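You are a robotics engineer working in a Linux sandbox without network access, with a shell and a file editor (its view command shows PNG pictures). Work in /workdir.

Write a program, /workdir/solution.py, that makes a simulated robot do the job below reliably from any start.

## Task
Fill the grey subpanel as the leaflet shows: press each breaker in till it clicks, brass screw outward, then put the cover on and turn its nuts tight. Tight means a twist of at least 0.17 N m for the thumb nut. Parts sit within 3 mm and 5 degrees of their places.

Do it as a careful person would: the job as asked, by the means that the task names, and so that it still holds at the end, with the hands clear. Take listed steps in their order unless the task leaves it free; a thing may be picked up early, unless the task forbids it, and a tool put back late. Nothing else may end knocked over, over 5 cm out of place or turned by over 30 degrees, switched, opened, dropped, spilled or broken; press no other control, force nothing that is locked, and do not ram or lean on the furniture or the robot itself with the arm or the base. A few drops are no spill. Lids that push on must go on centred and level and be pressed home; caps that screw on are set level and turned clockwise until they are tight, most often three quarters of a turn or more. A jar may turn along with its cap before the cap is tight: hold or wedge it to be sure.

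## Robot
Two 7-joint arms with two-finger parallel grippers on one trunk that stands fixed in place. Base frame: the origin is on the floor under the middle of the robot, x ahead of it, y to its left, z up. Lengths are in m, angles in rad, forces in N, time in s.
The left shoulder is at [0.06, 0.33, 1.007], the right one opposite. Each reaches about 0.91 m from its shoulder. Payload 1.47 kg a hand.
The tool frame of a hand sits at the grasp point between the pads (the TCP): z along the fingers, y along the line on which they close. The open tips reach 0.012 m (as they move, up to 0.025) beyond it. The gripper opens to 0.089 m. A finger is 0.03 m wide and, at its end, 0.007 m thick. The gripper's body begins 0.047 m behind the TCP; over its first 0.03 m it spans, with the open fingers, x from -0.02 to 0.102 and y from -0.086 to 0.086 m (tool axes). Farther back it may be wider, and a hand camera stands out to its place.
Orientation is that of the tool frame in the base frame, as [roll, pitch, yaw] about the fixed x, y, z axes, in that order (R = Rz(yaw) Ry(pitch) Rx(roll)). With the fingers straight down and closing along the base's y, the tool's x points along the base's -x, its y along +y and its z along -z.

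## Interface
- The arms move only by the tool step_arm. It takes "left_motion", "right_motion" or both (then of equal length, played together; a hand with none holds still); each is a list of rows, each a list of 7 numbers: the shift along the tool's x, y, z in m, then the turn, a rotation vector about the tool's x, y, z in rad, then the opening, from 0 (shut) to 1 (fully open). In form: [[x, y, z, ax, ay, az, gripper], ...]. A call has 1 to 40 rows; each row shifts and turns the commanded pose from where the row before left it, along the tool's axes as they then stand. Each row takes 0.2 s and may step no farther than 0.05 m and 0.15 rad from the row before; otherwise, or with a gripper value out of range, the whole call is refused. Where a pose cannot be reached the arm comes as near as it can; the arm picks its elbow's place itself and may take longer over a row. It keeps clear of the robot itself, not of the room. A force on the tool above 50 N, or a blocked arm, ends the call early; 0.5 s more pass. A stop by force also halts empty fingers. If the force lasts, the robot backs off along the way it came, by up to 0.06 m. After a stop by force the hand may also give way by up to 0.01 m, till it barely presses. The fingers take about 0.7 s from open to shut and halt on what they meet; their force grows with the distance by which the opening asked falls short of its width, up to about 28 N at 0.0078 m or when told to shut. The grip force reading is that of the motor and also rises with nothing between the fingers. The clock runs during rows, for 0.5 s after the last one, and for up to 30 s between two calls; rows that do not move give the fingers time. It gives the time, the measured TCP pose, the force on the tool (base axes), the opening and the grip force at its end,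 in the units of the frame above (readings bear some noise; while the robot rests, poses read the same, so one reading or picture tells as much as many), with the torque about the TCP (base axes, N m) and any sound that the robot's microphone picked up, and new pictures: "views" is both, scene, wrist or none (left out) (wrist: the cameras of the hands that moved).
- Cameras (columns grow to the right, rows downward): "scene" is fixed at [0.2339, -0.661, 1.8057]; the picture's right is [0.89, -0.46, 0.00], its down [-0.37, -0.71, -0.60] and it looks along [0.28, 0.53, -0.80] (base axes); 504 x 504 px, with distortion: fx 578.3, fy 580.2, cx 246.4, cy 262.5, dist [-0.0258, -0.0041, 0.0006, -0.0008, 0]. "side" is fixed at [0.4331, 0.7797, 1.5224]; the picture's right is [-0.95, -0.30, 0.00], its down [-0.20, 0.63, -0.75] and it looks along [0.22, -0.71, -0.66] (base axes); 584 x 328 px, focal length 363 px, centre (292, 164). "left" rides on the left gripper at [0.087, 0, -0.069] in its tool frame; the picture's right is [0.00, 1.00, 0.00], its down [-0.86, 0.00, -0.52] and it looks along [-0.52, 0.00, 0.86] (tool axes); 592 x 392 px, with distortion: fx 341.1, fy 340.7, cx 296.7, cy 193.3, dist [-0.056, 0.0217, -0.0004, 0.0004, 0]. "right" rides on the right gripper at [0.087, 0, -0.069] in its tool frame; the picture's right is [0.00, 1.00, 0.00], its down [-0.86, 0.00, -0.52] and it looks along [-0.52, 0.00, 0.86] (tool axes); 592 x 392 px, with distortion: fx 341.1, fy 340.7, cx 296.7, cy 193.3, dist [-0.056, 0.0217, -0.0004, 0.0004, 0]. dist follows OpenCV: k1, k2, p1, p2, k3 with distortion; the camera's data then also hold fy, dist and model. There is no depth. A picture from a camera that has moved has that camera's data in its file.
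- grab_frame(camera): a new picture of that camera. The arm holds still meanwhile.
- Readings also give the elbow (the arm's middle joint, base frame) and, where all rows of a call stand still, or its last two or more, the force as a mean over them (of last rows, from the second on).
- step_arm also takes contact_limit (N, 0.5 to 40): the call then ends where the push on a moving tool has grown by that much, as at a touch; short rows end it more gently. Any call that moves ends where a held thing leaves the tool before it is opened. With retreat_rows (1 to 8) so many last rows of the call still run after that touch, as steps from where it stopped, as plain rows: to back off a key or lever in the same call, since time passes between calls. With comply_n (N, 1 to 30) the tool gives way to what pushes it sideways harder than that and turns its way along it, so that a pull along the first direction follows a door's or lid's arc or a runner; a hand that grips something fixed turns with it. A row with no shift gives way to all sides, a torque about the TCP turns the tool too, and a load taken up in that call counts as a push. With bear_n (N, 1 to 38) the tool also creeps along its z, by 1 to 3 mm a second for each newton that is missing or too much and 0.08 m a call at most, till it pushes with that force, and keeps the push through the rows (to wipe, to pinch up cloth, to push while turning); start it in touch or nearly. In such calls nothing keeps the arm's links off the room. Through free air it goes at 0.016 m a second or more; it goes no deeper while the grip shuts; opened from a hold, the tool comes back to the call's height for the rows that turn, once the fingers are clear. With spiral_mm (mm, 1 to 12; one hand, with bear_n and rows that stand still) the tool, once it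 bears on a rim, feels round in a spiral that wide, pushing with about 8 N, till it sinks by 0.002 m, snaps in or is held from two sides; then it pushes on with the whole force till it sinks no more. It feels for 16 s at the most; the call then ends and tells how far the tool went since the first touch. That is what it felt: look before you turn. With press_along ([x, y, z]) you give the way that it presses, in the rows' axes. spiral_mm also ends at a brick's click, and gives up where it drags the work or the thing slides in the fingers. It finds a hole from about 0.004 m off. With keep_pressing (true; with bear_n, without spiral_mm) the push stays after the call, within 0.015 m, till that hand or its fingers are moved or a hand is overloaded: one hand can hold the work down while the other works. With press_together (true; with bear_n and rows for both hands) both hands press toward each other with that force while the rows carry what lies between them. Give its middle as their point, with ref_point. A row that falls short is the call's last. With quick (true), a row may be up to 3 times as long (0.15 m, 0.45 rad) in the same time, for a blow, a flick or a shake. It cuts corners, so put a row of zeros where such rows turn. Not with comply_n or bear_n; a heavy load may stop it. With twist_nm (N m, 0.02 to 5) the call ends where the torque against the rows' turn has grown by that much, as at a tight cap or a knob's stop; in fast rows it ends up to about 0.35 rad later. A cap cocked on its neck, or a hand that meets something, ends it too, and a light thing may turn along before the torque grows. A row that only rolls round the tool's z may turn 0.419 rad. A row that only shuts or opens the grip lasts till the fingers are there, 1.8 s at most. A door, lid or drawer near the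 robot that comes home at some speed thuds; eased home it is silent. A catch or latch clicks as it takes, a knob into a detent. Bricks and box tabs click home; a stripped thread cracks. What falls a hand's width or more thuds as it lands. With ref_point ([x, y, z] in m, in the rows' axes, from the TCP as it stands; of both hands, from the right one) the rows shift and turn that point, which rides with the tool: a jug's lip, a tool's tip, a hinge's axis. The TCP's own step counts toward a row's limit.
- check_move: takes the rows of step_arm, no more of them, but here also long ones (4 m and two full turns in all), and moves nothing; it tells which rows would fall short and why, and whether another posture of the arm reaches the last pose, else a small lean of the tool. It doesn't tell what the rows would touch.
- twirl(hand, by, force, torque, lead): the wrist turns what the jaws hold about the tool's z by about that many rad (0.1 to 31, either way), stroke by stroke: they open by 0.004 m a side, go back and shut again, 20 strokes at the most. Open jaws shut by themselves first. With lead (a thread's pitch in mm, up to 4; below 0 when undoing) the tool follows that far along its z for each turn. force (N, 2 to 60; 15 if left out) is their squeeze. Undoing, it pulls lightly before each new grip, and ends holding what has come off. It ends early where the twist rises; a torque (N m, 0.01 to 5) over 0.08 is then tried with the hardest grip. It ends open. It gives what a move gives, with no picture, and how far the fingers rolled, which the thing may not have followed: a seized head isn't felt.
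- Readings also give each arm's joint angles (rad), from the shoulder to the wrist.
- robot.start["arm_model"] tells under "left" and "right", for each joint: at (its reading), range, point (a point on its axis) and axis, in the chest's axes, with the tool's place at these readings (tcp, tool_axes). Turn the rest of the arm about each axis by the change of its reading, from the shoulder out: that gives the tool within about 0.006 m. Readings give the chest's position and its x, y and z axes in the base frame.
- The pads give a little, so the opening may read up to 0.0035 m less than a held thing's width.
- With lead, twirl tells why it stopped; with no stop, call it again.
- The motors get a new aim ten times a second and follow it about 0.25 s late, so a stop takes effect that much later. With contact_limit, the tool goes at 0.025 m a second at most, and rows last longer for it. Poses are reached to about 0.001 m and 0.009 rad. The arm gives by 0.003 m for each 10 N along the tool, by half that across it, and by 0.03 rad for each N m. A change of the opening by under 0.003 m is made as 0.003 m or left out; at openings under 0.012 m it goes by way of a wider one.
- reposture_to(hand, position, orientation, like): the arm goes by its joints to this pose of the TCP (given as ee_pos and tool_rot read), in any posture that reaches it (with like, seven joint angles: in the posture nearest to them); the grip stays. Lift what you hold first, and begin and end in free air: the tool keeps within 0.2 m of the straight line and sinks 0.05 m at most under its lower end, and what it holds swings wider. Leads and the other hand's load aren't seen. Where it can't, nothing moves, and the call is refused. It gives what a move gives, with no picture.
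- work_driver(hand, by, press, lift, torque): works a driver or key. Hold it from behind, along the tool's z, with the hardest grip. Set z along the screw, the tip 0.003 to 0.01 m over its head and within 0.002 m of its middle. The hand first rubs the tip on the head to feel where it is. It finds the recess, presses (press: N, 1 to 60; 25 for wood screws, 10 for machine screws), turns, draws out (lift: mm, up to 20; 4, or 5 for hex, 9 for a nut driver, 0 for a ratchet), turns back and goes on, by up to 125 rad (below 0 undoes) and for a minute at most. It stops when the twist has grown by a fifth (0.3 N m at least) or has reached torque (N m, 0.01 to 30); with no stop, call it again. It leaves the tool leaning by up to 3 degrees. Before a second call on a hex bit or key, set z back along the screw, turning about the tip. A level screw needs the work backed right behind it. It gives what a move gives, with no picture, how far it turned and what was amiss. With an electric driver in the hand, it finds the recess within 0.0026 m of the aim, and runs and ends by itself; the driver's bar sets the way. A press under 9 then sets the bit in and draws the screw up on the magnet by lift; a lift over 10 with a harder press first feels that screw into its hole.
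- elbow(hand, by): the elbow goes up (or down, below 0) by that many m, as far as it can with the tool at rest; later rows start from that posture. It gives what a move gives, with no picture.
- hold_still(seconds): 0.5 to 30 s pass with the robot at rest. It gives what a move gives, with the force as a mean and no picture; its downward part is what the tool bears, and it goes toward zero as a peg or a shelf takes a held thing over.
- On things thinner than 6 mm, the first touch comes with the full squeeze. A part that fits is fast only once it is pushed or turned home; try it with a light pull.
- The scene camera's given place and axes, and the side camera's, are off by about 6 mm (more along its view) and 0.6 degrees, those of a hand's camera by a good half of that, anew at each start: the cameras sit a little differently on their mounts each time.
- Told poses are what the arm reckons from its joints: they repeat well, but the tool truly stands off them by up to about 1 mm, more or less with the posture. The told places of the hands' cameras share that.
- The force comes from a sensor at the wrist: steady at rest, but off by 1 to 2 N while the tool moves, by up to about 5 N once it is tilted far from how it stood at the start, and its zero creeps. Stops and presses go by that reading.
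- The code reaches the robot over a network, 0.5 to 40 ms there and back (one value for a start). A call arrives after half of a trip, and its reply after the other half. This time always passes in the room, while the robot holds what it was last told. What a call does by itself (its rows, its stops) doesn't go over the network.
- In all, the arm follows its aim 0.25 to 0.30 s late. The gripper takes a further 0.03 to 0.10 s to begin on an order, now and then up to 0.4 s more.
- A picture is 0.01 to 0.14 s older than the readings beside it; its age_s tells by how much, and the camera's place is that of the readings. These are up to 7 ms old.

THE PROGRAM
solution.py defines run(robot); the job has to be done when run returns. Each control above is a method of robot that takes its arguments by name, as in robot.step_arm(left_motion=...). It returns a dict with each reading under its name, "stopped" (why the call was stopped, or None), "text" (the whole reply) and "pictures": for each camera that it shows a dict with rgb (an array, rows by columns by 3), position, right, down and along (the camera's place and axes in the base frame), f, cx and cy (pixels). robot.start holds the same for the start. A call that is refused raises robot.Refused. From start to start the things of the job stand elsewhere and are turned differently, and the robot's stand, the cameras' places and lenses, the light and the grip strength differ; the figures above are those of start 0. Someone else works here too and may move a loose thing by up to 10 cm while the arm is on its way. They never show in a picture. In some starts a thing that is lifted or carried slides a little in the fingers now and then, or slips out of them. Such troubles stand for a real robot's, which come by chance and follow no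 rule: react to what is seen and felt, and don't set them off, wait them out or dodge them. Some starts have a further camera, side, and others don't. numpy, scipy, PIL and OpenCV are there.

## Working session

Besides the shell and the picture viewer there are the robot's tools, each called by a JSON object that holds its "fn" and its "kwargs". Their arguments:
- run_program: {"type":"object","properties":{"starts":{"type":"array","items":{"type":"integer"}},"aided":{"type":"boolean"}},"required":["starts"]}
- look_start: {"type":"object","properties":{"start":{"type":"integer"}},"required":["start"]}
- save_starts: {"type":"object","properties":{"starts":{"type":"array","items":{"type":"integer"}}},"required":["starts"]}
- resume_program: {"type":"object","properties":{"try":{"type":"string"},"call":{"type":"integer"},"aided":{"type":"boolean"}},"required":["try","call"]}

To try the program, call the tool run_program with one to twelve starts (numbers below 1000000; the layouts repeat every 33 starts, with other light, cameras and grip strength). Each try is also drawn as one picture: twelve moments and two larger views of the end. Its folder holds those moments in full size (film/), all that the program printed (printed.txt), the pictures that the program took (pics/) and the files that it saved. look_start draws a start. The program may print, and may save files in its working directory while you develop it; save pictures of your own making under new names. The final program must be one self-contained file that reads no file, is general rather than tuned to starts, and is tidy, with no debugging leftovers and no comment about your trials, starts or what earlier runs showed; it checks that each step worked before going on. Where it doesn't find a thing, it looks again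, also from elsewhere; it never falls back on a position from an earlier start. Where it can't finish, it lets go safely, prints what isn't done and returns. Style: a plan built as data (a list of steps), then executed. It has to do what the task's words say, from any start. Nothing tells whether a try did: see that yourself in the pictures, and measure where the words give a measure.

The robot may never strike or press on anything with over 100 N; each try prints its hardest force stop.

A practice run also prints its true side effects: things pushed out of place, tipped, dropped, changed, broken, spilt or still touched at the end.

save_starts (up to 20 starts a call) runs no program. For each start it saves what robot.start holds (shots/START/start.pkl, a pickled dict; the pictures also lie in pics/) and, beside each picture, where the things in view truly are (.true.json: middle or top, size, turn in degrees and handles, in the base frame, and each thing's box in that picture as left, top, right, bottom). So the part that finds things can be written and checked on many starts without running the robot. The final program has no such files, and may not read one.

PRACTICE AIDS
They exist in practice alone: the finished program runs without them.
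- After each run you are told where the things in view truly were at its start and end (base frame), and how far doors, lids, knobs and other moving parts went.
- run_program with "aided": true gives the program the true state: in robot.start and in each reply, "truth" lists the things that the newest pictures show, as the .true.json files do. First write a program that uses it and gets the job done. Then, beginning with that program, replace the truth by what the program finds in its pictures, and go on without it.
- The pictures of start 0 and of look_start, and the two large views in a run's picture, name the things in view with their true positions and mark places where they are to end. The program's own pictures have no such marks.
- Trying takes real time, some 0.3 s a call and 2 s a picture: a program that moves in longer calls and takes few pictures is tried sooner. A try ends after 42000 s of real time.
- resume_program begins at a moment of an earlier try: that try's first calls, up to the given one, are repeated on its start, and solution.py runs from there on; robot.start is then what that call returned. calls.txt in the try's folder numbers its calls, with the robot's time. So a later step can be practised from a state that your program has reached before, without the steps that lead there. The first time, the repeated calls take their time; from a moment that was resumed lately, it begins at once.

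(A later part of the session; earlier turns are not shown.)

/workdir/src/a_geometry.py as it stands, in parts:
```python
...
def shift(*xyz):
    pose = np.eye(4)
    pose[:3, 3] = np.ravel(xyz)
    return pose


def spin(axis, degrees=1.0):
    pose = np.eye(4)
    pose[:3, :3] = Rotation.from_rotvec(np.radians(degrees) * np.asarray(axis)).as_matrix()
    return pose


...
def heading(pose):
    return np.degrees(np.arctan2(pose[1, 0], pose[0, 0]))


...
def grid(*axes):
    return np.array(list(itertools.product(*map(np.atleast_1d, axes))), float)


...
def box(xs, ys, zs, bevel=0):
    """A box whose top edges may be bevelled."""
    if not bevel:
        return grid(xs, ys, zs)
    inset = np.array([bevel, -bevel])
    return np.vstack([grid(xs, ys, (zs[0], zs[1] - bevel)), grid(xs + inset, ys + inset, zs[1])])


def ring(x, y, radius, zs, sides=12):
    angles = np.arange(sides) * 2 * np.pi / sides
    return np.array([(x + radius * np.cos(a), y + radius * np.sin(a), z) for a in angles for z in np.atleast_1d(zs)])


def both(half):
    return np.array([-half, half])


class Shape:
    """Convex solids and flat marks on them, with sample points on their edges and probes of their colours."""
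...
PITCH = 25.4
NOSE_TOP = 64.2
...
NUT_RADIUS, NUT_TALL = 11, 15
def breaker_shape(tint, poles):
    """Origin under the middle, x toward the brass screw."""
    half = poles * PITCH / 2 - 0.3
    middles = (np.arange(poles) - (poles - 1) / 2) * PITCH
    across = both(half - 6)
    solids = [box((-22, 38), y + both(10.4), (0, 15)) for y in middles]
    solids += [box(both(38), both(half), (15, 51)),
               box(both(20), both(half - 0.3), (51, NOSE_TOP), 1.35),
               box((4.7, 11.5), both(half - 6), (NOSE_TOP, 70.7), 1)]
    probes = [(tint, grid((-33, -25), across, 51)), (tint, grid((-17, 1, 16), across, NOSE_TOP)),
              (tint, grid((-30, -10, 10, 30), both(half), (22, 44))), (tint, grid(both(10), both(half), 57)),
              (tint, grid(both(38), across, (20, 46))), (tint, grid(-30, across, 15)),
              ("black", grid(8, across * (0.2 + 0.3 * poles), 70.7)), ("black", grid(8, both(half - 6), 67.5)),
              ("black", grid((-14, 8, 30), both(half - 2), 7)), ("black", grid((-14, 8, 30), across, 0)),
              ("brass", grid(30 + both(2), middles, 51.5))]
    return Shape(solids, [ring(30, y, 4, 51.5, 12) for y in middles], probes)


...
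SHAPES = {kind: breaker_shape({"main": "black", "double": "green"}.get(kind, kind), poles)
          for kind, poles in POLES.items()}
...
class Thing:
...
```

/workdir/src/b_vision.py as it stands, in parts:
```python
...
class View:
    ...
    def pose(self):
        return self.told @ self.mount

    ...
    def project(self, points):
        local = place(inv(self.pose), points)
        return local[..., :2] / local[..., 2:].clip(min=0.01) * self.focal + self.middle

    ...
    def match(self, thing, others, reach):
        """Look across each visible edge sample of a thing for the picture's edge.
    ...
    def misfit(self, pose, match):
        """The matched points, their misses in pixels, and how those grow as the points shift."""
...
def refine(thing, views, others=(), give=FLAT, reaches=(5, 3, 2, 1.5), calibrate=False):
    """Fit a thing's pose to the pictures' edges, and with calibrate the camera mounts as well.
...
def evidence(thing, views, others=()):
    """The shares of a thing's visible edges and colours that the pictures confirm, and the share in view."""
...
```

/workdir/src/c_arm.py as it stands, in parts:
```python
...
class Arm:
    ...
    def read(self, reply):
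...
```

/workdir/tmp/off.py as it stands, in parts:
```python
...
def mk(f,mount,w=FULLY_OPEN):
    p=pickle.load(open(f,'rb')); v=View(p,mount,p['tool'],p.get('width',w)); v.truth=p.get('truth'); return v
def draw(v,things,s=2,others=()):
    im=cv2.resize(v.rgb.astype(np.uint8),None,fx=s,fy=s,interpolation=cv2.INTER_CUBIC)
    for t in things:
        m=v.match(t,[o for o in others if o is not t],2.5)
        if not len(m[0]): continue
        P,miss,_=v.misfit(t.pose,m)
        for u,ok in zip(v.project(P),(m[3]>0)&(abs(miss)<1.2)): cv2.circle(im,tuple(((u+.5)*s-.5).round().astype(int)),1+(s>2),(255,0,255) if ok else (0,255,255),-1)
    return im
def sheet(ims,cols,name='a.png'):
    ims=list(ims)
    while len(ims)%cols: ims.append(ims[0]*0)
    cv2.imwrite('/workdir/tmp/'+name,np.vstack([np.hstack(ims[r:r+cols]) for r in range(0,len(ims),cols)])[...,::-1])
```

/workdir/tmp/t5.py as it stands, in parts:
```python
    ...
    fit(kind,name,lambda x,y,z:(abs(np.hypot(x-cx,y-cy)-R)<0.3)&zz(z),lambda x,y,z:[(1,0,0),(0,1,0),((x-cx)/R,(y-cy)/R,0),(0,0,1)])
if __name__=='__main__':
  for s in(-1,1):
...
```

```bash
cd /workdir; cat tmp/off.py; echo ------; cat tmp/t4.py; echo -----; cat tmp/t7.py; echo ------; cat dev/e12.py; echo -----; cat dev/e9.py; ls runs/019_start200
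```

```text
import sys,pickle,glob,time
exec(open('/workdir/src/a_geometry.py').read()+open('/workdir/src/b_vision.py').read())
np.set_printoptions(precision=2,suppress=True,linewidth=170)
def mk(f,mount,w=FULLY_OPEN):
    p=pickle.load(open(f,'rb')); v=View(p,mount,p['tool'],p.get('width',w)); v.truth=p.get('truth'); return v
def draw(v,things,s=2,others=()):
    im=cv2.resize(v.rgb.astype(np.uint8),None,fx=s,fy=s,interpolation=cv2.INTER_CUBIC)
    for t in things:
        m=v.match(t,[o for o in others if o is not t],2.5)
        if not len(m[0]): continue
        P,miss,_=v.misfit(t.pose,m)
        for u,ok in zip(v.project(P),(m[3]>0)&(abs(miss)<1.2)): cv2.circle(im,tuple(((u+.5)*s-.5).round().astype(int)),1+(s>2),(255,0,255) if ok else (0,255,255),-1)
    return im
def sheet(ims,cols,name='a.png'):
    ims=list(ims)
    while len(ims)%cols: ims.append(ims[0]*0)
    cv2.imwrite('/workdir/tmp/'+name,np.vstack([np.hstack(ims[r:r+cols]) for r in range(0,len(ims),cols)])[...,::-1])
------
from off import *
from scipy.optimize import least_squares
cal=pickle.load(open('cal.pkl','rb'))
import collections
OBS=collections.defaultdict(list)
def collect(kind,t,v,others=()):
    m=v.match(t,others,2.5)
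    if not len(m[0]): return
    P,miss,sl=v.misfit(t.pose,m); sl=sl@t.pose[:3,:3]*1e-3
    k=m[3]>0.3
    OBS[kind].append(np.c_[m[0]*1000,sl,miss,m[3]][k])
for s in (200,201,202,204,206,207,208):
    M0,P=cal[s]
    for h in 'lr':
        M=M0[h].copy(); V=[mk(f'../runs/018_start{s}/{h}{i}.pkl',M) for i in range(9)]
        for v in V[2:]:
            q=refine(Thing('panel',P),[v],give=FREE,reaches=(4,3,2,1.5)); collect('panel',q,v)
        if h=='l':
            for v in V[:3]:
                q=refine(Thing('cover',shift(0.77,0.302,0.754)),[v],give=FREE,reaches=(5,4,3,2,1.5)); collect('cover',q,v)
pickle.dump({k:np.vstack(v) for k,v in OBS.items()},open('obs.pkl','wb'))
-----
from t5 import *
import t5
O['s']=O[1];O['d']=O[2]
for k,half in(('s',12.4),('d',25.1)):
    for s in(-1,1):
        for xx,zz in[(38,51),(38,15),(20,51),(20,62.85),(18.65,64.2)]: fit(k,f'x{s*xx} z{zz}',lambda x,y,z:eq(x,s*xx)&eq(z,zz),XZ)
    for yy,zz in[(half,51),(half,15),(half-.3,62.85),(half-1.65,64.2),(half-7,70.7),(half-6,69.7),(half-2,0)]: fit(k,f'y{yy:.1f} z{zz}',lambda x,y,z:eq(abs(y),yy)&eq(z,zz),lambda x,y,z:[(0,np.sign(y),0),(0,0,1)])
    for xx,zz in[(4.7,64.2),(4.7,69.7),(5.7,70.7),(10.5,70.7),(11.5,69.7),(11.5,64.2)]: fit(k,f'x{xx} z{zz}',lambda x,y,z:eq(x,xx)&eq(z,zz),XZ)
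    ringfit(k,'screw',29,0 if k=='s' else 12.7,3.4,lambda z:z>50)
------
def run(robot):
    import sys; sys.stdout=open('log.txt','w',buffering=1)
    seed=int(os.getcwd().split('start')[-1]); rng=np.random.default_rng(seed)
    A={h:Arm(robot,h) for h in('left','right')}
    truth=list(robot.start['truth'])
    cov=[t for t in truth if 'cover' in t['name']]
    P=shift(0.7148,-0.0202,0.74)
    def frame(t): return shift(t['centre'][0],t['centre'][1],0.74)@spin(Z,t['yaw']-90)
    def near(T,name,c): return min([u for u in T if u['name']==name],key=lambda u:np.linalg.norm(np.subtract(u['centre'],c)),default=None)
    jobs=[('left','main',-1,1.5,15),('left','double',1,3.5,25),('left','double',1,7.5,35),('right','red',1,2,30),('right','red',1,6,20),('right','red',-1,3,25),('right','red',-1,4,25),('right','blue',1,1,33),('right','blue',-1,5,25),('right','blue',-1,7,25),('right','blue',-1,8,25),('right','white',1,5,20),('right','white',-1,6,25)]
    last=None
    for n,(h,name,row,k,lean) in enumerate(jobs):
        a=A[h]
        if last and last!=h: A[last].move(pinch((0.45,0.42,1.0),0,0,0.04))
        last=h
        c=[t for t in truth if t['name'].startswith(name)]
        if not c: continue
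        t=min(c,key=lambda t:t['centre'][0])
        if row>0 and t['centre'][0]+0.247*np.sin(np.radians(lean))>0.765: print('TOOFAR',t); continue
        truth.remove(t); W=0.05 if h=='left' else 0.025
        if row<0 and t['centre'][0]>0.8: lean=33
        G=pinch((-0.006 if row>0 else 0.0,0,0.0642-0.024),0 if row>0 else 180,lean,W)
        B=frame(t); print('JOB',n,h,t['name'],t['centre'],t['yaw'],row,k,lean)
        a.move(up(B@G,0.10),w=W+0.009); a.move(up(B@G,0.04)); print('   q',a.q,a.o[h+'_elbow'],np.abs(a.pose-a.aim).max().round(4))
        a.pic('pre%d'%n); t2=near(a.o['truth'],t['name'],t['centre'])
        if np.abs(a.pose-a.aim).max()>0.02: print('UNREACHED'); a.aim=a.pose; a.by(Z*0.05); continue
        a.settle(up(B@G,0.04))
        if a.move(B@G,step=0.01,contact_limit=8)['stopped']: print('BLOCKED'); a.by(Z*0.08); continue
        a.grip(0,tag='grip'); Gm=inv(B)@a.pose
        a.by(Z*0.03,step=0.008)
        if a.width<0.02: print('LOST'); a.by(Z*0.06); continue
        a.by(Z*0.07)
        S_=P@shift(row*0.0393,(4.5-k)*0.0254,0.0113)@spin(Z,0 if row>0 else 180)
        a.move(up(S_@G,0.09),tag='carried'); T=a.pic('held%d'%n); c=a.pose@inv(Gm)@[0,0,0.0355,1]
        t3=near(T,t['name'],c[:3]); d=t3['centre']-c[:3]; print('   in hand',(d*1000).round(1),t3['yaw'],t3['tilt'])
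        if a.width<0.02: print('LOST'); continue
        off=np.array([rng.choice([-2.2,-1.5,-0.8,0,0.8,1.5,2.2])*0.001*row,0])
        goal=shift(*off,0)@S_@Gm
        a.move(up(goal,0.072)); a.settle(up(goal,0.072)); a.pic('hover%d'%n)
        a.move(up(goal,0.028),step=0.01,contact_limit=6)
        if not a.o['stopped']: a.settle(up(goal,0.028)); a.move(up(goal,-0.006),step=0.005,contact_limit=4)
        c=S_@[0,0,0.0355,1]; t4=near(a.o['truth'],t['name'],c[:3]); pre=((a.pose@inv(Gm)@[0,0,0,1])-S_[:,3])[:3]*1000*[row,1,1]
        a.grip(W+0.006); t5=near(a.o['truth'],t['name'],c[:3])
        print('   DROP off',off[0]*1000*row,'actual',pre.round(1),'truth',((t4['centre']-c[:3])*1000*[row,1,1]).round(1),t4['tilt'],'->',((t5['centre']-c[:3])*1000*[row,1,1]).round(1),t5['tilt'],a.o.get('heard'))
        g=S_@pinch((0.0,0,0.0642),0 if row>0 else 180,lean,0) if row<0 else S_@pinch((-0.006,0,0.0642),0,lean,0)
        a.by(Z*0.05); a.pic('post%d'%n); t5=near(a.o['truth'],t['name'],c[:3])
        if t5['tilt']>3 or t5['centre'][2]>0.789: print('   NOTSEATED',t5); a.by(Z*0.04); continue
        a.move(up(g,0.012),w=0,still=1); f0=a.force
        a.move(up(g,-0.01),step=0.004,contact_limit=3); p0=a.pose[:3,3]; rad=(p0-a.shoulder)*[1,1,0]; rad/=np.linalg.norm(rad); start=a.aim; ff=[0.0,0.15,0.3][n%3]
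        for j in range(12):
            f=a.force-f0; o=a.by(-Z*0.005-rad*0.005*ff+f*[1,1,0]*0.0002*(j>0))
            print('      push',ff,((a.pose[:3,3]-p0)*1000).round(1),(a.force-f0).round(1),((a.aim-start)[:3,3]*1000).round(1),o.get('heard') or '')
            if o.get('heard') or a.force[2]-f0[2]>40 or o['stopped']: break
        print('   PUSHED',j,o.get('heard'),(a.force-f0).round(1))
        a.move(up(g,0.01),up(g,0.06),tag='   clear')
    sys.stdout=sys.__stdout__
-----
def run(robot):
    t0=time.time()
    b=X(robot); h='left'
    R=tool(-90,20)
    def cp(x,y,z): return np.array([x,y,z])-R@[-0.015,0,0.0247]
    p=cp(0.770,0.302+0.004,0.74+0.022)
    b.rep(h,p+UP*0.08,R); b.grip(h,0.034)
    b.mv(h,p+UP*0.01,R); b.mv(h,p,R); b.trim(h,p,R)
    b.grip(h,0,tag='grip'); b.by(h,UP*0.11,step=0.02)
    q=p+[0.715-0.770,-0.020-0.302,0.0625-0.014]
    b.mv(h,q+UP*0.06,R); b.mv(h,q+UP*0.02,R); b.trim(h,q+UP*0.02,R)
    b.by(h,-UP*0.03,step=0.003,contact_limit=5,tag='lower'); print(q)
    b.grip(h,0.034); b.by(h,UP*0.08)
    def nut():
        o=b.pic(h,'t'); print('   ',[(t['centre'],t['yaw'],t['tilt']) for t in o['truth'] if 'nut' in t['name'] and t['centre'][2]>0.8])
    def at(x,y,z,hd):
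        R=tool(hd,31); return np.array([x,y,z])-R@[-0.012,0,0.0247],R
    p,R=at(0.551,0.018,0.7435,-17)
    b.mv(h,p+UP*0.14,R,g=0.036/0.0888); b.mv(h,p+UP*0.02); b.trim(h,p+UP*0.02,R); b.by(h,-UP*0.02,contact_limit=5,tag='at nut')
    b.grip(h,0,tag='grip nut'); b.by(h,UP*0.13); b.pic(h,'n2')
    sx,sy=0.715+0.0955,0.1
    q,R=at(sx,sy,0.7435+0.0765,33)
    b.mv(h,q+UP*0.05,R); b.mv(h,q+UP*0.006); b.trim(h,q+UP*0.006,R); b.pic(h,'n3')
    b.by(h,-UP*0.02,step=0.002,contact_limit=3,tag='set nut'); print(q); nut()
    z=0.7435+0.0765+b.pose(h)[0][2]-q[2]
    off=b.cmd[h][0]-b.pose(h)[0]; print(off); off=off*0
    def arc(h0,h1,z,g,n):
        rows=[]; p0,R0=b.cmd[h]
        for hd in np.linspace(h0,h1,n+1)[1:]:
            p,R=at(sx,sy,z,hd); rows.append([*map(float,R0.T@(p-p0)),*map(float,Rot.from_matrix(R0.T@R).as_rotvec()),g]); p0,R0=p,R
        b.cmd[h]=(p0,R0); b.g[h]=g; return rows
    z-=0.001
    for k in range(27):
        o=b.upd(robot.step_arm(left_motion=arc(33,-67,z,0,12))); b.say(h,'cw%d'%k,o)
        if k<3 or k>20 or k%5==0: nut()
        z=max(z-0.00028,0.8085)
        rows=[[0,0,0,0,0,0,0.4]]+arc(-67,33,z,0.4,5)+[[0,0,0,0,0,0,0.4]]*2+[[0,0,0,0,0,0,0]]
        o=b.upd(robot.step_arm(left_motion=rows,quick=True)); b.say(h,'  back',o)
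    b.grip(h,0.036); b.by(h,UP*0.05); print('real',time.time()-t0)
calls.txt
film
film.png
l0.pkl
l1.pkl
l2.pkl
l3.pkl
l4.pkl
l5.pkl
lo0_0.pkl
lo0_1.pkl
lo0_2.pkl
lo0_3.pkl
lo0_4.pkl
lo0_5.pkl
lo0_6.pkl
lo1_0.pkl
lo1_1.pkl
lo1_2.pkl
lo1_3.pkl
lo1_4.pkl
lo1_5.pkl
lo1_6.pkl
lo2_0.pkl
lo2_1.pkl
lo2_2.pkl
lo2_3.pkl
lo2_4.pkl
lo2_5.pkl
lo2_6.pkl
log.txt
pics
printed.txt
r0.pkl
r1.pkl
r2.pkl
r3.pkl
r4.pkl
r5.pkl
ro0_0.pkl
ro0_1.pkl
ro0_2.pkl
ro0_3.pkl
ro0_4.pkl
ro0_5.pkl
ro0_6.pkl
ro0_7.pkl
ro1_0.pkl
ro1_1.pkl
ro1_2.pkl
solution.py
```

View /workdir/start0/pics/000_scene.png

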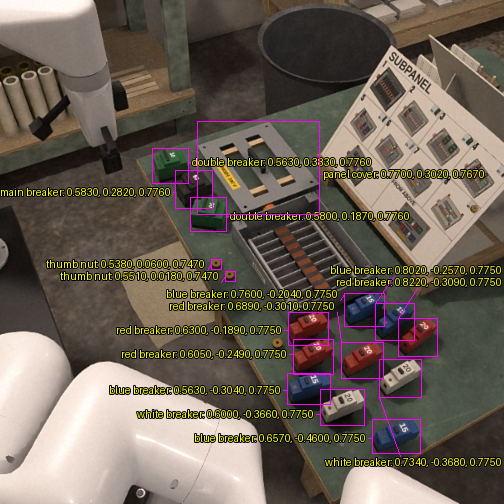

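```bash
cd /workdir/tmp; cat t5.py; cat t6.py; cat > t8.py <<'EOF'
from off import *
def load(s,h,j):
    V=[]
    for f in sorted(glob.glob(f'../runs/019_start{s}/{h}o{j}_*.pkl')):
        p=pickle.load(open(f,'rb')); V.append(mk(f,p['mount']))
    return V
def near(v,name,c):
    return min([u for u in v.truth if u['name'].startswith(name)],key=lambda u:norm(np.subtract(u['centre'],c)))
def axis_target(v,name):
    c=[u for u in v.truth if u['name'].startswith(name)]
    return min(c,key=lambda u:norm(v.project(np.array(u['centre']))-v.middle))
def crop(v,t,s=4,r=60,draw_it=True):
    im=draw(v,[t] if draw_it else [],s); u=v.project(t.centre); x,y=(u*s).astype(int)
    im=cv2.copyMakeBorder(im,r*s,r*s,r*s,r*s,cv2.BORDER_CONSTANT); return im[y:y+2*r*s,x:x+2*r*s]
if __name__=='__main__':
    V=load(206,'r',0); u=axis_target(V[0],'white'); print(u)
    t=Thing('white',shift(*u['centre'][:2],0.74)@spin(Z,u['yaw']-90))
    refine(t,V); print(t.pose[:3,3],heading(t.pose),[np.round(evidence(t,[v]),2) for v in V])
    sheet([crop(v,t,2,115) for v in V],4)
EOF
python t8.py
```

```text
from off import *
from scipy.optimize import least_squares
O=pickle.load(open('obs.pkl','rb'))
def fit(kind,name,sel,basis):
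    o=O[kind]; o=o[sel(*o[:,:3].T)]
    if len(o)<8: print(name,'few'); return
    x,y,z=o[:,:3].T; B=np.array([np.stack(np.broadcast_arrays(*b,x)[:3],1) for b in basis(x,y,z)])
    J=np.einsum('kni,ni->nk',B,o[:,3:6]); r=least_squares(lambda p:np.r_[o[:,7]*(J@p+o[:,6]),p*0.5],np.zeros(len(B)),loss='cauchy',f_scale=0.4)
    print('%-28s'%(kind+' '+name),len(o),r.x,np.median(abs(r.fun)).round(2))
eq=lambda a,b:abs(a-b)<0.05
XZ=lambda x,y,z:[(1,0,0),(0,0,1)]; YZ=lambda x,y,z:[(0,1,0),(0,0,1)]
def ringfit(kind,name,cx,cy,R,zz):
    fit(kind,name,lambda x,y,z:(abs(np.hypot(x-cx,y-cy)-R)<0.3)&zz(z),lambda x,y,z:[(1,0,0),(0,1,0),((x-cx)/R,(y-cy)/R,0),(0,0,1)])
if __name__=='__main__':
  for s in(-1,1):
    for nm,xx,zz in[('tab',15,22.6),('bus',16.65,22.6),('rail in',78,21),('rail out',84.1,21),('wall in',107,62.5),('wall out',110,62.5),('gusset',82.6,62.5)]:
        fit('panel',f'{nm} x{s*xx}',lambda x,y,z:eq(x,s*xx)&eq(z,zz),XZ)
    for nm,yy,zz in[('bus',102.9,22.6),('wall in',132,62.5),('wall out',135,62.5),('gusset',107.6,62.5)]:
        fit('panel',f'{nm} y{s*yy}',lambda x,y,z:eq(y,s*yy)&eq(z,zz),YZ)
    for xx in(18.3,60.4,110): fit('cover',f'x{s*xx}',lambda x,y,z:eq(x,s*xx)&eq(z,3),XZ)
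    for yy in(55.6,102.6,135): fit('cover',f'y{s*yy}',lambda x,y,z:eq(y,s*yy)&eq(z,3),YZ)
  for xx in(-96.9,-74.6): fit('cover',f'x{xx}',lambda x,y,z:eq(x,xx)&eq(z,3),XZ)
  for x0,y0,_ in STUDS:
    ringfit('panel',f'stud {x0} {y0}',x0,y0,3,lambda z:z>63); ringfit('cover',f'hole {x0} {y0}',x0,y0,4.25,lambda z:z>2)
from off import *
import collections
OBS=collections.defaultdict(list)
KIND={'main breaker':'main','double breaker':'double','red breaker':'red','blue breaker':'blue','white breaker':'white'}
def collect(kind,t,v,others=()):
    m=v.match(t,others,3)
    if not len(m[0]): return
    P,miss,sl=v.misfit(t.pose,m); sl=sl@t.pose[:3,:3]*1e-3
    k=m[3]>0.3
    OBS[kind].append(np.c_[m[0]*1000,sl,miss,m[3]][k])
ims=[]
for f in sorted(glob.glob('../runs/017_*/hover*.pkl')+glob.glob('../runs/017_*/pre*.pkl')):
    p=pickle.load(open(f,'rb')); tcp=p['tool'][:3,3]
    t=min([u for u in p['truth'] if u['name'] in KIND],key=lambda u:norm(u['centre']-tcp+[0,0,0.035])); k=KIND[t['name']]
    if t['tilt']>3 or norm((t['centre']-tcp)[:2])>0.02: continue
    v=mk(f,np.eye(4),POLES[k]*0.025+0.009*('pre' in f))
    c=search(k,spin(Z,t['yaw']-90)[None,:3,:3].repeat(75,0),t['centre']+grid((-.004,0,.004),np.arange(-2,3)*.002,np.arange(-2,3)*.004),[v],give=np.array([1,1,1,.01,.01,.01]),keep=4)
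    q=refine(c[0],[v],give=FREE,reaches=(6,5,4,3,2,2)); e=evidence(q,[v])
    if e[0]>0.5: collect(POLES[k],q,v)
    if '105' in f and 'hover' in f: print(f[-20:],k,np.array(e),(q.centre-t['centre'])*1000); ims.append(draw(v,[q],3)[480:,590:1190])
sheet([ims[i] for i in(0,1,3,5,7,12)],3)
cal=pickle.load(open('cal.pkl','rb'))
for s in(200,201,206):
    M,P=cal[s]; T=[Thing(*a) for a in pickle.load(open(f'things{s}.pkl','rb'))]
    for h in 'lr':
        for i in range(4):
            v=mk(f'../runs/018_start{s}/{h}{i}.pkl',M[h])
            for t in T:
                if t.kind in POLES: collect(POLES[t.kind],t,v,[o for o in T if o is not t])
pickle.dump({k:np.vstack(v) for k,v in OBS.items()},open('obs.pkl','wb'))
{'name': 'white breaker', 'centre': [0.729, -0.32, 0.775], 'size': [0.025, 0.076, 0.071], 'yaw': -95.0, 'tilt': 0, 'foot_top_z': [0.74, 0.811]}
[ 0.73 -0.32  0.74] 174.59383046237144 [array([0.75, 0.85, 0.4 ]), array([0.66, 0.92, 0.32]), array([0.84, 0.91, 0.61]), array([0.77, 0.88, 0.66]), array([0.8 , 0.95, 0.55]), array([0.65, 0.88, 0.55]), array([0.77, 0.88, 0.55]), array([0.71, 0.88, 0.61])]
```

View /workdir/tmp/a.png

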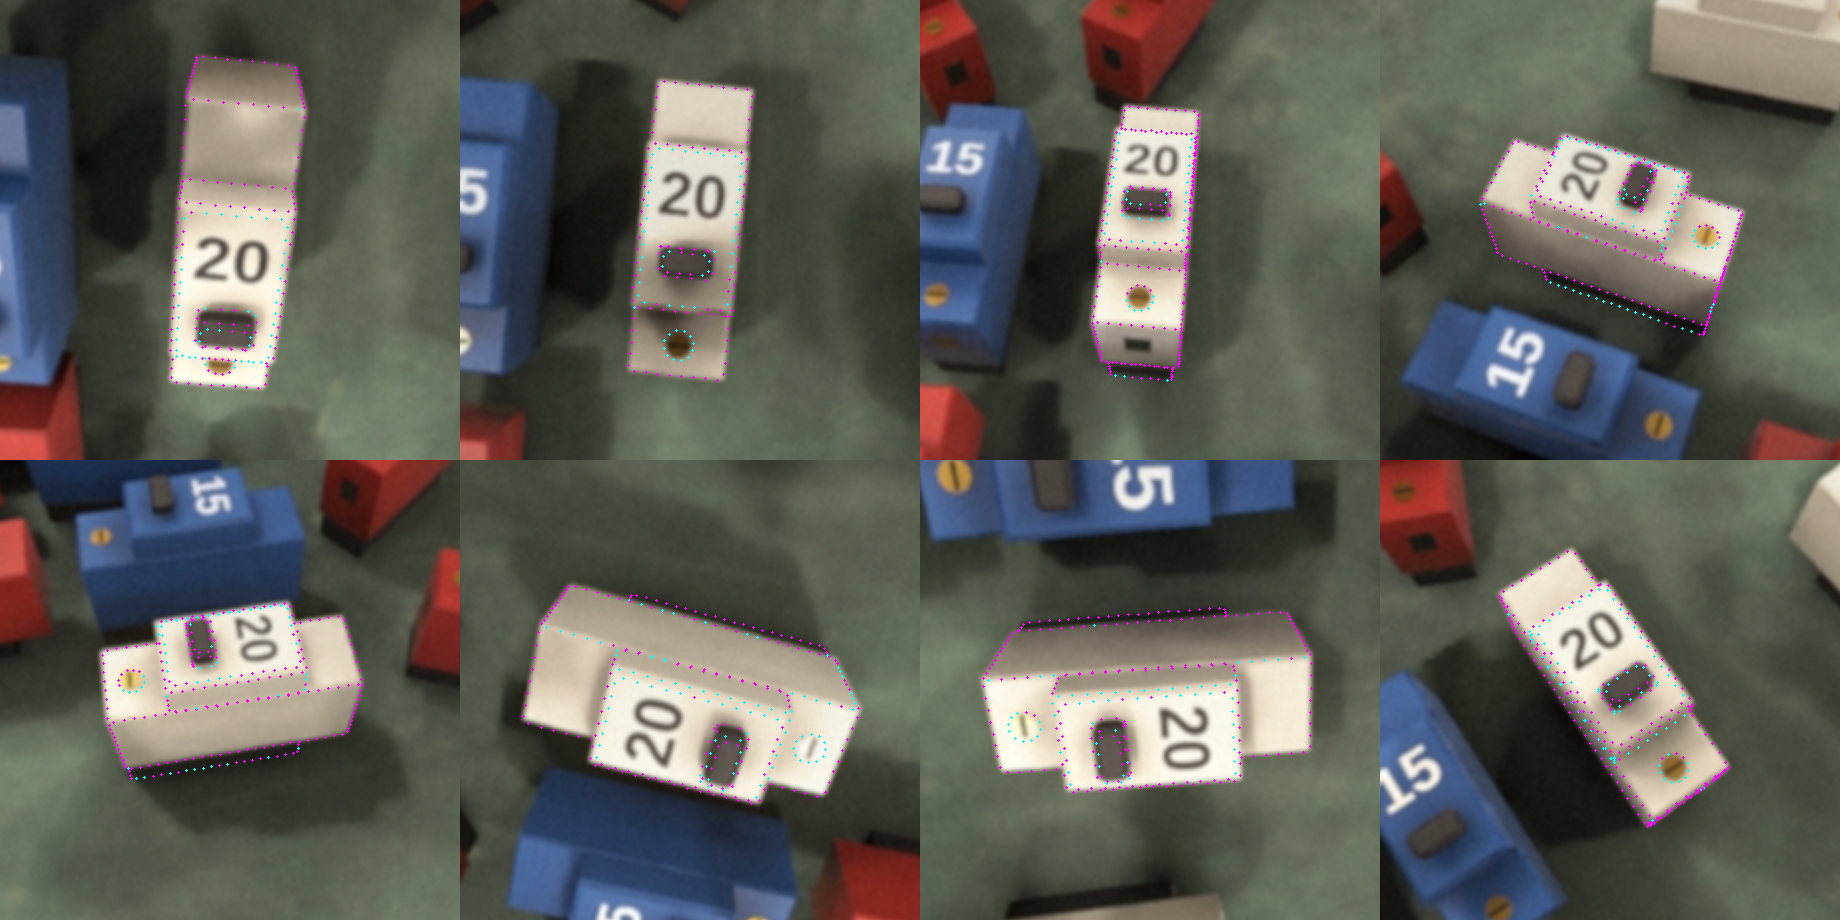

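```bash
cd /workdir/tmp; cat > t9.py <<'EOF'
from t8 import *
import collections
from scipy.optimize import least_squares
OBS=collections.defaultdict(list)
def collect(kind,t,v,others=(),reach=3.5):
    m=v.match(t,others,reach)
    if not len(m[0]): return
    P,miss,sl=v.misfit(t.pose,m); sl=sl@t.pose[:3,:3]*1e-3
    k=m[3]>0.3
    OBS[kind].append(np.c_[m[0]*1000,sl,miss,m[3]][k])
ims=[]
for s in(200,206):
  for h,j,k in(('r',0,'white'),('r',1,'red'),('l',0,'double')):
    V=load(s,h,j)[(s==200 and k=='double'):]
    if not V: continue
    u=axis_target(V[0],k); t=Thing(k,shift(*u['centre'][:2],0.74)@spin(Z,u['yaw']-90)); refine(t,V); 
    for v in V:
        if norm(v.project(t.centre)-v.middle)>80: continue
        q=refine(Thing(k,t.pose),[v],give=np.array([.0005]*3+[.003]*3),reaches=(3,2,1.5)); collect('s' if k!='double' else 'd',q,v)
        if k=='double' and s==206: ims.append(crop(v,q,2,115))
sheet(ims,4)
O={k:np.vstack(v) for k,v in OBS.items()}
def fit(kind,name,sel,basis):
    o=O[kind]; o=o[sel(*o[:,:3].T)]
    if len(o)<8: print(name,'few'); return
    x,y,z=o[:,:3].T; B=np.array([np.stack(np.broadcast_arrays(*b,x)[:3],1) for b in basis(x,y,z)])
    J=np.einsum('kni,ni->nk',B,o[:,3:6]); r=least_squares(lambda p:np.r_[o[:,7]*(J@p+o[:,6]),p*0.5],np.zeros(len(B)),loss='cauchy',f_scale=0.4)
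    print('%-28s'%(kind+' '+name),len(o),r.x,np.median(abs(r.fun)).round(2))
eq=lambda a,b:abs(a-b)<0.05
XZ=lambda x,y,z:[(1,0,0),(0,0,1)]
def ringfit(kind,name,cx,cy,R,zz):
    fit(kind,name,lambda x,y,z:(abs(np.hypot(x-cx,y-cy)-R)<0.3)&zz(z),lambda x,y,z:[(1,0,0),(0,1,0),((x-cx)/R,(y-cy)/R,0),(0,0,1)])
for k,half in(('s',12.4),('d',25.1)):
    for s in(-1,1):
        for xx,zz in[(38,51),(38,15),(20,51),(20,62.85),(18.65,64.2)]: fit(k,f'x{s*xx} z{zz}',lambda x,y,z:eq(x,s*xx)&eq(z,zz),XZ)
    for xx,zz in [(38,0),(-22,0)]: fit(k,f'x{xx} z{zz}',lambda x,y,z:eq(x,xx)&eq(z,zz),XZ)
    for yy,zz in[(half,51),(half,15),(half-.3,62.85),(half-1.65,64.2),(half-7,70.7),(half-6,69.7),(half-6,64.2),(half-2,0)]: fit(k,f'y{yy:.1f} z{zz}',lambda x,y,z:eq(abs(y),yy)&eq(z,zz),lambda x,y,z:[(0,np.sign(y),0),(0,0,1)])
    for xx,zz in[(4.7,64.2),(4.7,69.7),(5.7,70.7),(10.5,70.7),(11.5,69.7),(11.5,64.2)]: fit(k,f'x{xx} z{zz}',lambda x,y,z:eq(x,xx)&eq(z,zz),XZ)
    ringfit(k,'screw',30,0 if k=='s' else 12.7,3.9,lambda z:z>50)
EOF
python t9.py
```

```text
s x-38 z51                   184 [ 0.03 -0.2 ] 0.19
s x-38 z15                   16 [0.23 0.06] 0.16
s x-20 z51                   23 [-0.02  1.14] 0.08
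s x-20 z62.85                171 [-0.  -0.3] 0.14
s x-18.65 z64.2              134 [-1.36 -1.78] 0.21
s x38 z51                    176 [ 0.02 -0.08] 0.13
s x38 z15                    117 [-0.03 -0.34] 0.11
s x20 z51                    68 [-0.36 -0.34] 0.21
s x20 z62.85                 153 [ 0.07 -0.21] 0.13
s x18.65 z64.2               126 [ 1.37 -1.38] 0.25
s x38 z0                     52 [-0.24  1.58] 0.27
x-22 z0 few
s y12.4 z51                  687 [ 0.1  -0.34] 0.2
s y12.4 z15                  450 [0.04 0.07] 0.11
s y12.1 z62.85               561 [ 0.1  -0.09] 0.15
s y10.8 z64.2                505 [0.35 0.54] 0.52
s y5.4 z70.7                 91 [0.12 0.34] 0.76
s y6.4 z69.7                 92 [-0.06 -0.48] 0.19
s y6.4 z64.2                 36 [-0.09  1.2 ] 0.24
s y10.4 z0                   251 [0.24 2.52] 0.13
s x4.7 z64.2                 81 [-0.08  1.06] 0.29
s x4.7 z69.7                 92 [-0.15 -0.47] 0.23
s x5.7 z70.7                 87 [-0.23  0.47] 0.4
s x10.5 z70.7                92 [ 0.99 -1.39] 0.24
s x11.5 z69.7                92 [-0.   -0.45] 0.19
s x11.5 z64.2                52 [-0.12  1.03] 0.15
s screw                      245 [ 0.   -0.02 -0.67  0.37] 0.21
d x-38 z51                   221 [ 0.04 -0.23] 0.16
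d x-38 z15                   15 [0.15 0.04] 0.09
d x-20 z51                   26 [ 0.54 -0.25] 0.31
d x-20 z62.85                219 [ 0.02 -0.26] 0.22
d x-18.65 z64.2              207 [0.03 0.28] 0.18
d x38 z51                    221 [-0.65  0.78] 0.27
d x38 z15                    93 [-0.21 -1.88] 0.2
d x20 z51                    102 [-0.01  0.27] 0.11
d x20 z62.85                 215 [ 0.09 -0.31] 0.18
d x18.65 z64.2               195 [0.03 0.02] 0.12
d x38 z0                     42 [-0.28 -0.25] 0.2
x-22 z0 few
d y25.1 z51                  407 [ 0.04 -0.41] 0.21
d y25.1 z15                  194 [-0.03  0.09] 0.1
d y24.8 z62.85               338 [ 0.03 -0.11] 0.12
d y23.5 z64.2                305 [0.12 0.28] 0.14
d y18.1 z70.7                52 [-0.11  0.42] 0.34
d y19.1 z69.7                52 [ 0.  -0.1] 0.1
d y19.1 z64.2                68 [-0.37  0.47] 0.18
d y23.1 z0                   160 [0.25 2.29] 0.13
d x4.7 z64.2                 78 [-0.16  0.84] 0.25
d x4.7 z69.7                 169 [-0.21 -0.21] 0.12
d x5.7 z70.7                 152 [-0.02  0.32] 0.2
d x10.5 z70.7                153 [-0.07  0.24] 0.12
d x11.5 z69.7                169 [ 0.09 -0.26] 0.17
d x11.5 z64.2                78 [0.15 1.47] 0.1
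d screw                      150 [ 0.04  0.03 -0.54  0.77] 0.13
```

View /workdir/tmp/a.png

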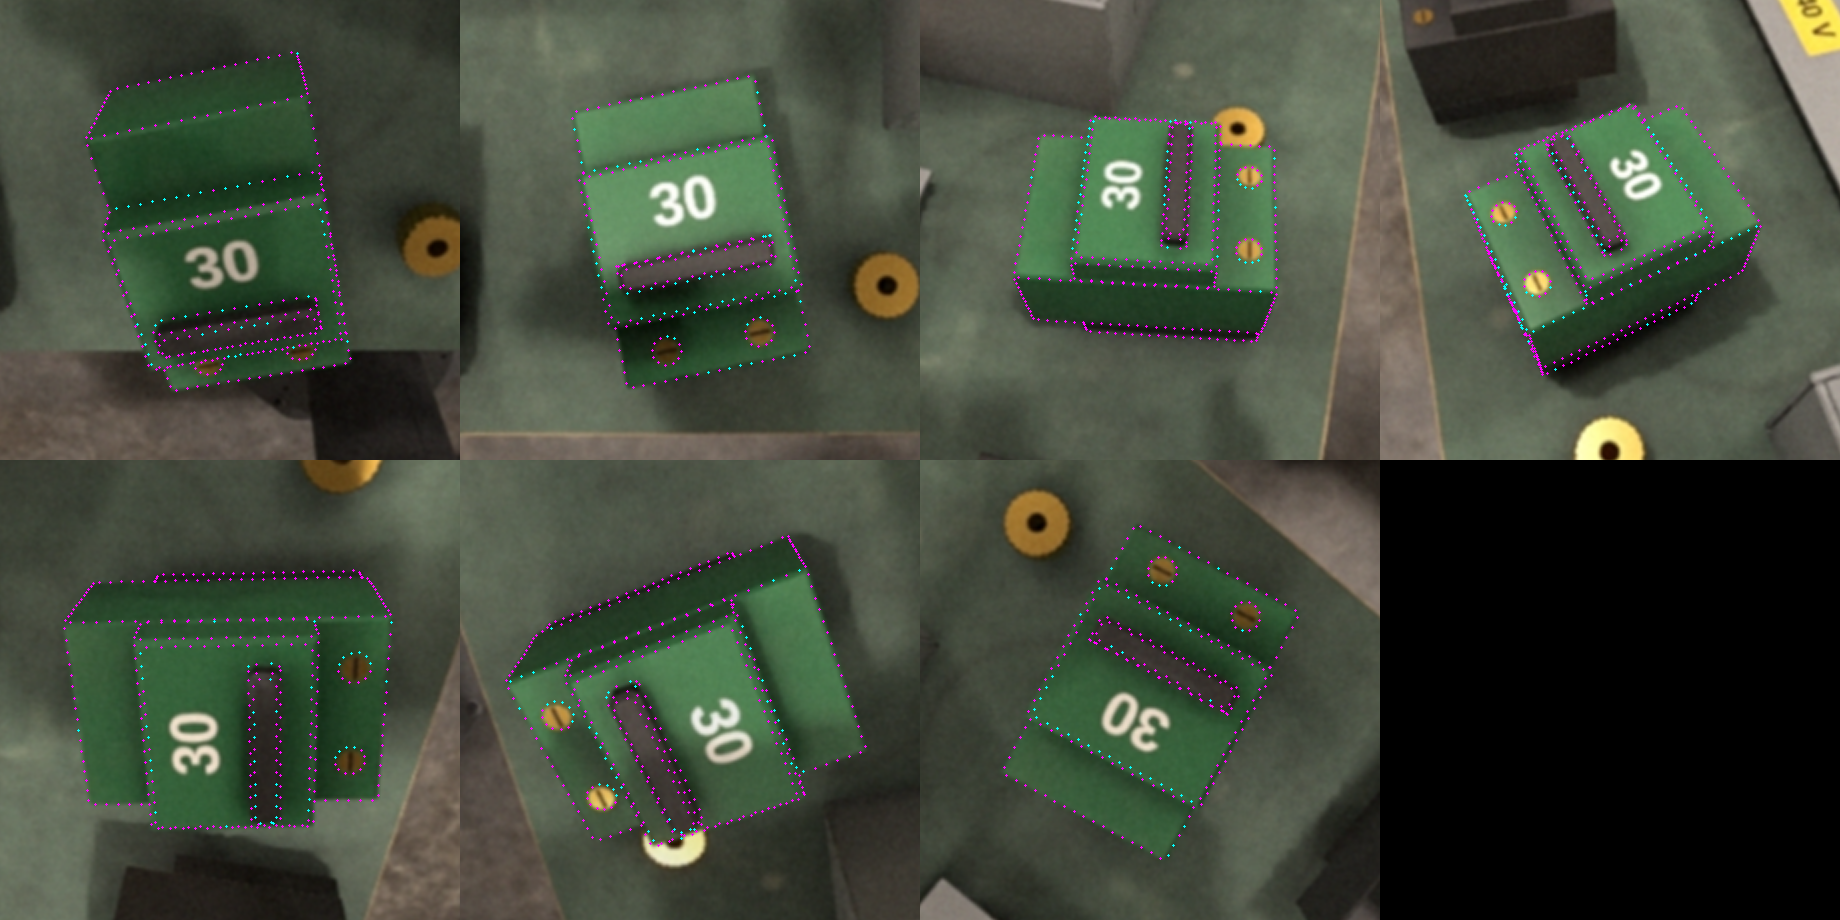

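```bash
cd /workdir; python - <<'EOF'
s=open('src/a_geometry.py').read()
old=s[s.index("    half = poles * PITCH / 2 - 0.3"):s.index("    probes = [(tint, grid((-33")]
new='''    half = poles * PITCH / 2 - 0.25
    middles = (np.arange(poles) - (poles - 1) / 2) * PITCH
    across = both(half - 6)
    solids = [np.vstack([box((-22, 38), y + both(10.6), (2.4, 15)), grid((-19.6, 35.6), y + both(8.2), 0)])
              for y in middles]
    solids += [box(both(38), both(half), (15, 50.8)),
               box(both(20), both(half - 0.25), (50.8, NOSE_TOP), 1.5),
               box((4.5, 11.5), both(half - 6.05), (65.3, 70.8), 1.3)]
'''
s=s.replace(old,new).replace("ring(30, y, 4, 51.5, 12)","ring(30, y, 3.4, 52, 12)").replace("grid(30 + both(2), middles, 51.5)","grid(30 + both(2), middles, 52)").replace("both(half - 6), 67.5)","both(half - 6.05), 67.5)").replace("poles), 70.7))","poles), 70.8))").replace("both(half - 2), 7)","both(half - 1.85), 7)")
open('src/a_geometry.py','w').write(s)
EOF
cd tmp; cat > t10.py <<'EOF'
from t8 import *
ims=[]
for s in(200,206):
    V=load(s,'l',1); u=axis_target(V[0],'thumb'); print(u)
    t=Thing('nut',shift(*u['centre'][:2],0.74)); refine(t,V,reaches=(6,5,3,2)); print(t.pose[:3,3],[np.round(evidence(t,[v]),2) for v in V])
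    ims+=[crop(v,t,4,40) for v in V[:6]]
sheet(ims,6)
EOF
python t10.py
```

```text
{'name': 'thumb nut', 'centre': [0.566, 0.09, 0.747], 'size': [0.022, 0.022, 0.015], 'yaw': -100.0, 'tilt': 0, 'foot_top_z': [0.74, 0.755]}
[0.57 0.09 0.74] [array([0.63, 0.8 , 0.3 ]), array([0.72, 1.  , 0.19]), array([0.69, 0.81, 0.3 ]), array([0.68, 0.69, 0.3 ]), array([0.75, 0.67, 0.3 ]), array([0.69, 0.67, 0.3 ]), array([0.86, 0.71, 0.29])]
{'name': 'thumb nut', 'centre': [0.553, 0.117, 0.747], 'size': [0.022, 0.022, 0.015], 'yaw': -92.0, 'tilt': 0, 'foot_top_z': [0.74, 0.755]}
[0.55 0.12 0.74] [array([0.71, 0.77, 0.3 ]), array([0.72, 0.96, 0.19]), array([0.66, 0.85, 0.3 ]), array([0.68, 0.7 , 0.3 ]), array([0.72, 0.5 , 0.3 ]), array([0.63, 0.9 , 0.3 ]), array([0.73, 0.5 , 0.29])]
```

View /workdir/tmp/a.png

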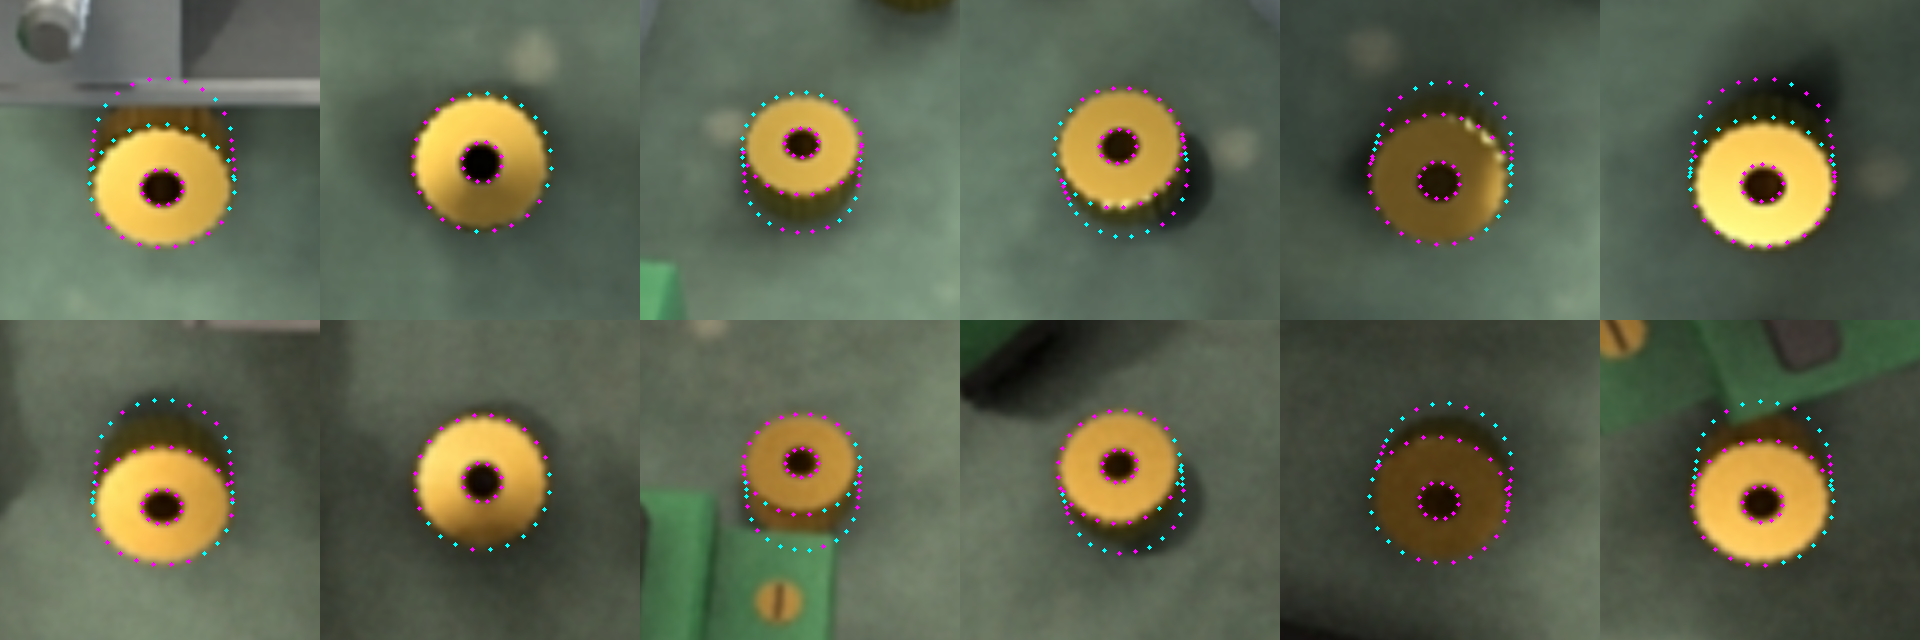

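```bash
cd /workdir/tmp; cat > t11.py <<'EOF'
from t8 import *
ims=[]
for R,z0 in [(10.6,0),(10.6,2),(10.6,3),(10.6,4),(10.6,5),(10.6,6),(10.8,4),(10.4,4),(10.2,4)]:
  SHAPES['nut']=Shape([ring(0,0,R,(z0,15),24)],[ring(0,0,3,15)],[("brass", ring(0, 0, 7, (0, NUT_TALL), 6))])
  E=[]
  for s in(200,206):
    V=load(s,'l',1); u=axis_target(V[0],'thumb')
    t=Thing('nut',shift(*u['centre'][:2],0.74)); refine(t,V,reaches=(6,5,3,2))
    for v in V:
        q=refine(Thing('nut',t.pose),[v],give=np.array([.001,.001,.0003,.001,.001,.001]),reaches=(3,2)); m=v.match(q,[],2.5); miss=v.misfit(q.pose,m)[1]; E.append([(abs(miss[m[0][:,2]<0.01])<0.7).mean(),(abs(miss[m[0][:,2]>0.01])<0.5).mean()])
  print(R,z0,np.nanmean(E,0))
EOF
python t11.py 2>/dev/null; ls ../runs/011_start0 ../runs/011_start0/pics ../runs/013_start0 | head -80
```

```text
10.6 0 [0.37 0.7 ]
10.6 2 [0.45 0.67]
10.6 3 [0.65 0.65]
10.6 4 [0.73 0.69]
10.6 5 [0.8  0.71]
10.6 6 [0.66 0.67]
10.8 4 [0.73 0.45]
10.4 4 [0.65 0.86]
10.2 4 [0.62 0.87]
../runs/011_start0:
c0.pkl
c1.pkl
c2.pkl
c3.pkl
c4.pkl
c5.pkl
c6.pkl
calls.txt
film
film.png
n0.pkl
n1.pkl
n2.pkl
n3.pkl
n4.pkl
pics
printed.txt
s4.pkl
solution.py

../runs/011_start0/pics:
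000_left.json
000_left.png
000_right.json
000_right.png
000_scene.json
000_scene.png
000_side.json
000_side.png
003_left.json
003_left.png
006_left.json
006_left.png
009_left.json
009_left.png
012_left.json
012_left.png
019_left.json
019_left.png
020_scene.json
020_scene.png
022_left.json
022_left.png
025_left.json
025_left.png
028_left.json
028_left.png
032_left.json
032_left.png
036_left.json
036_left.png
042_left.json
042_left.png
045_left.json
045_left.png

../runs/013_start0:
calls.txt
film
film.png
pics
printed.txt
solution.py
t.pkl
```

```bash
cd /workdir/tmp; cat > t12.py <<'EOF'
from off import *
ims=[]
for f in ['n0','n1','n2','n3','n4','c3','c4','c5','c6']:
    p=pickle.load(open(f'../runs/011_start0/{f}.pkl','rb')); ims.append(np.asarray(p['rgb']))
sheet(ims,3)
EOF
python t12.py
```

```text
(no output)
```

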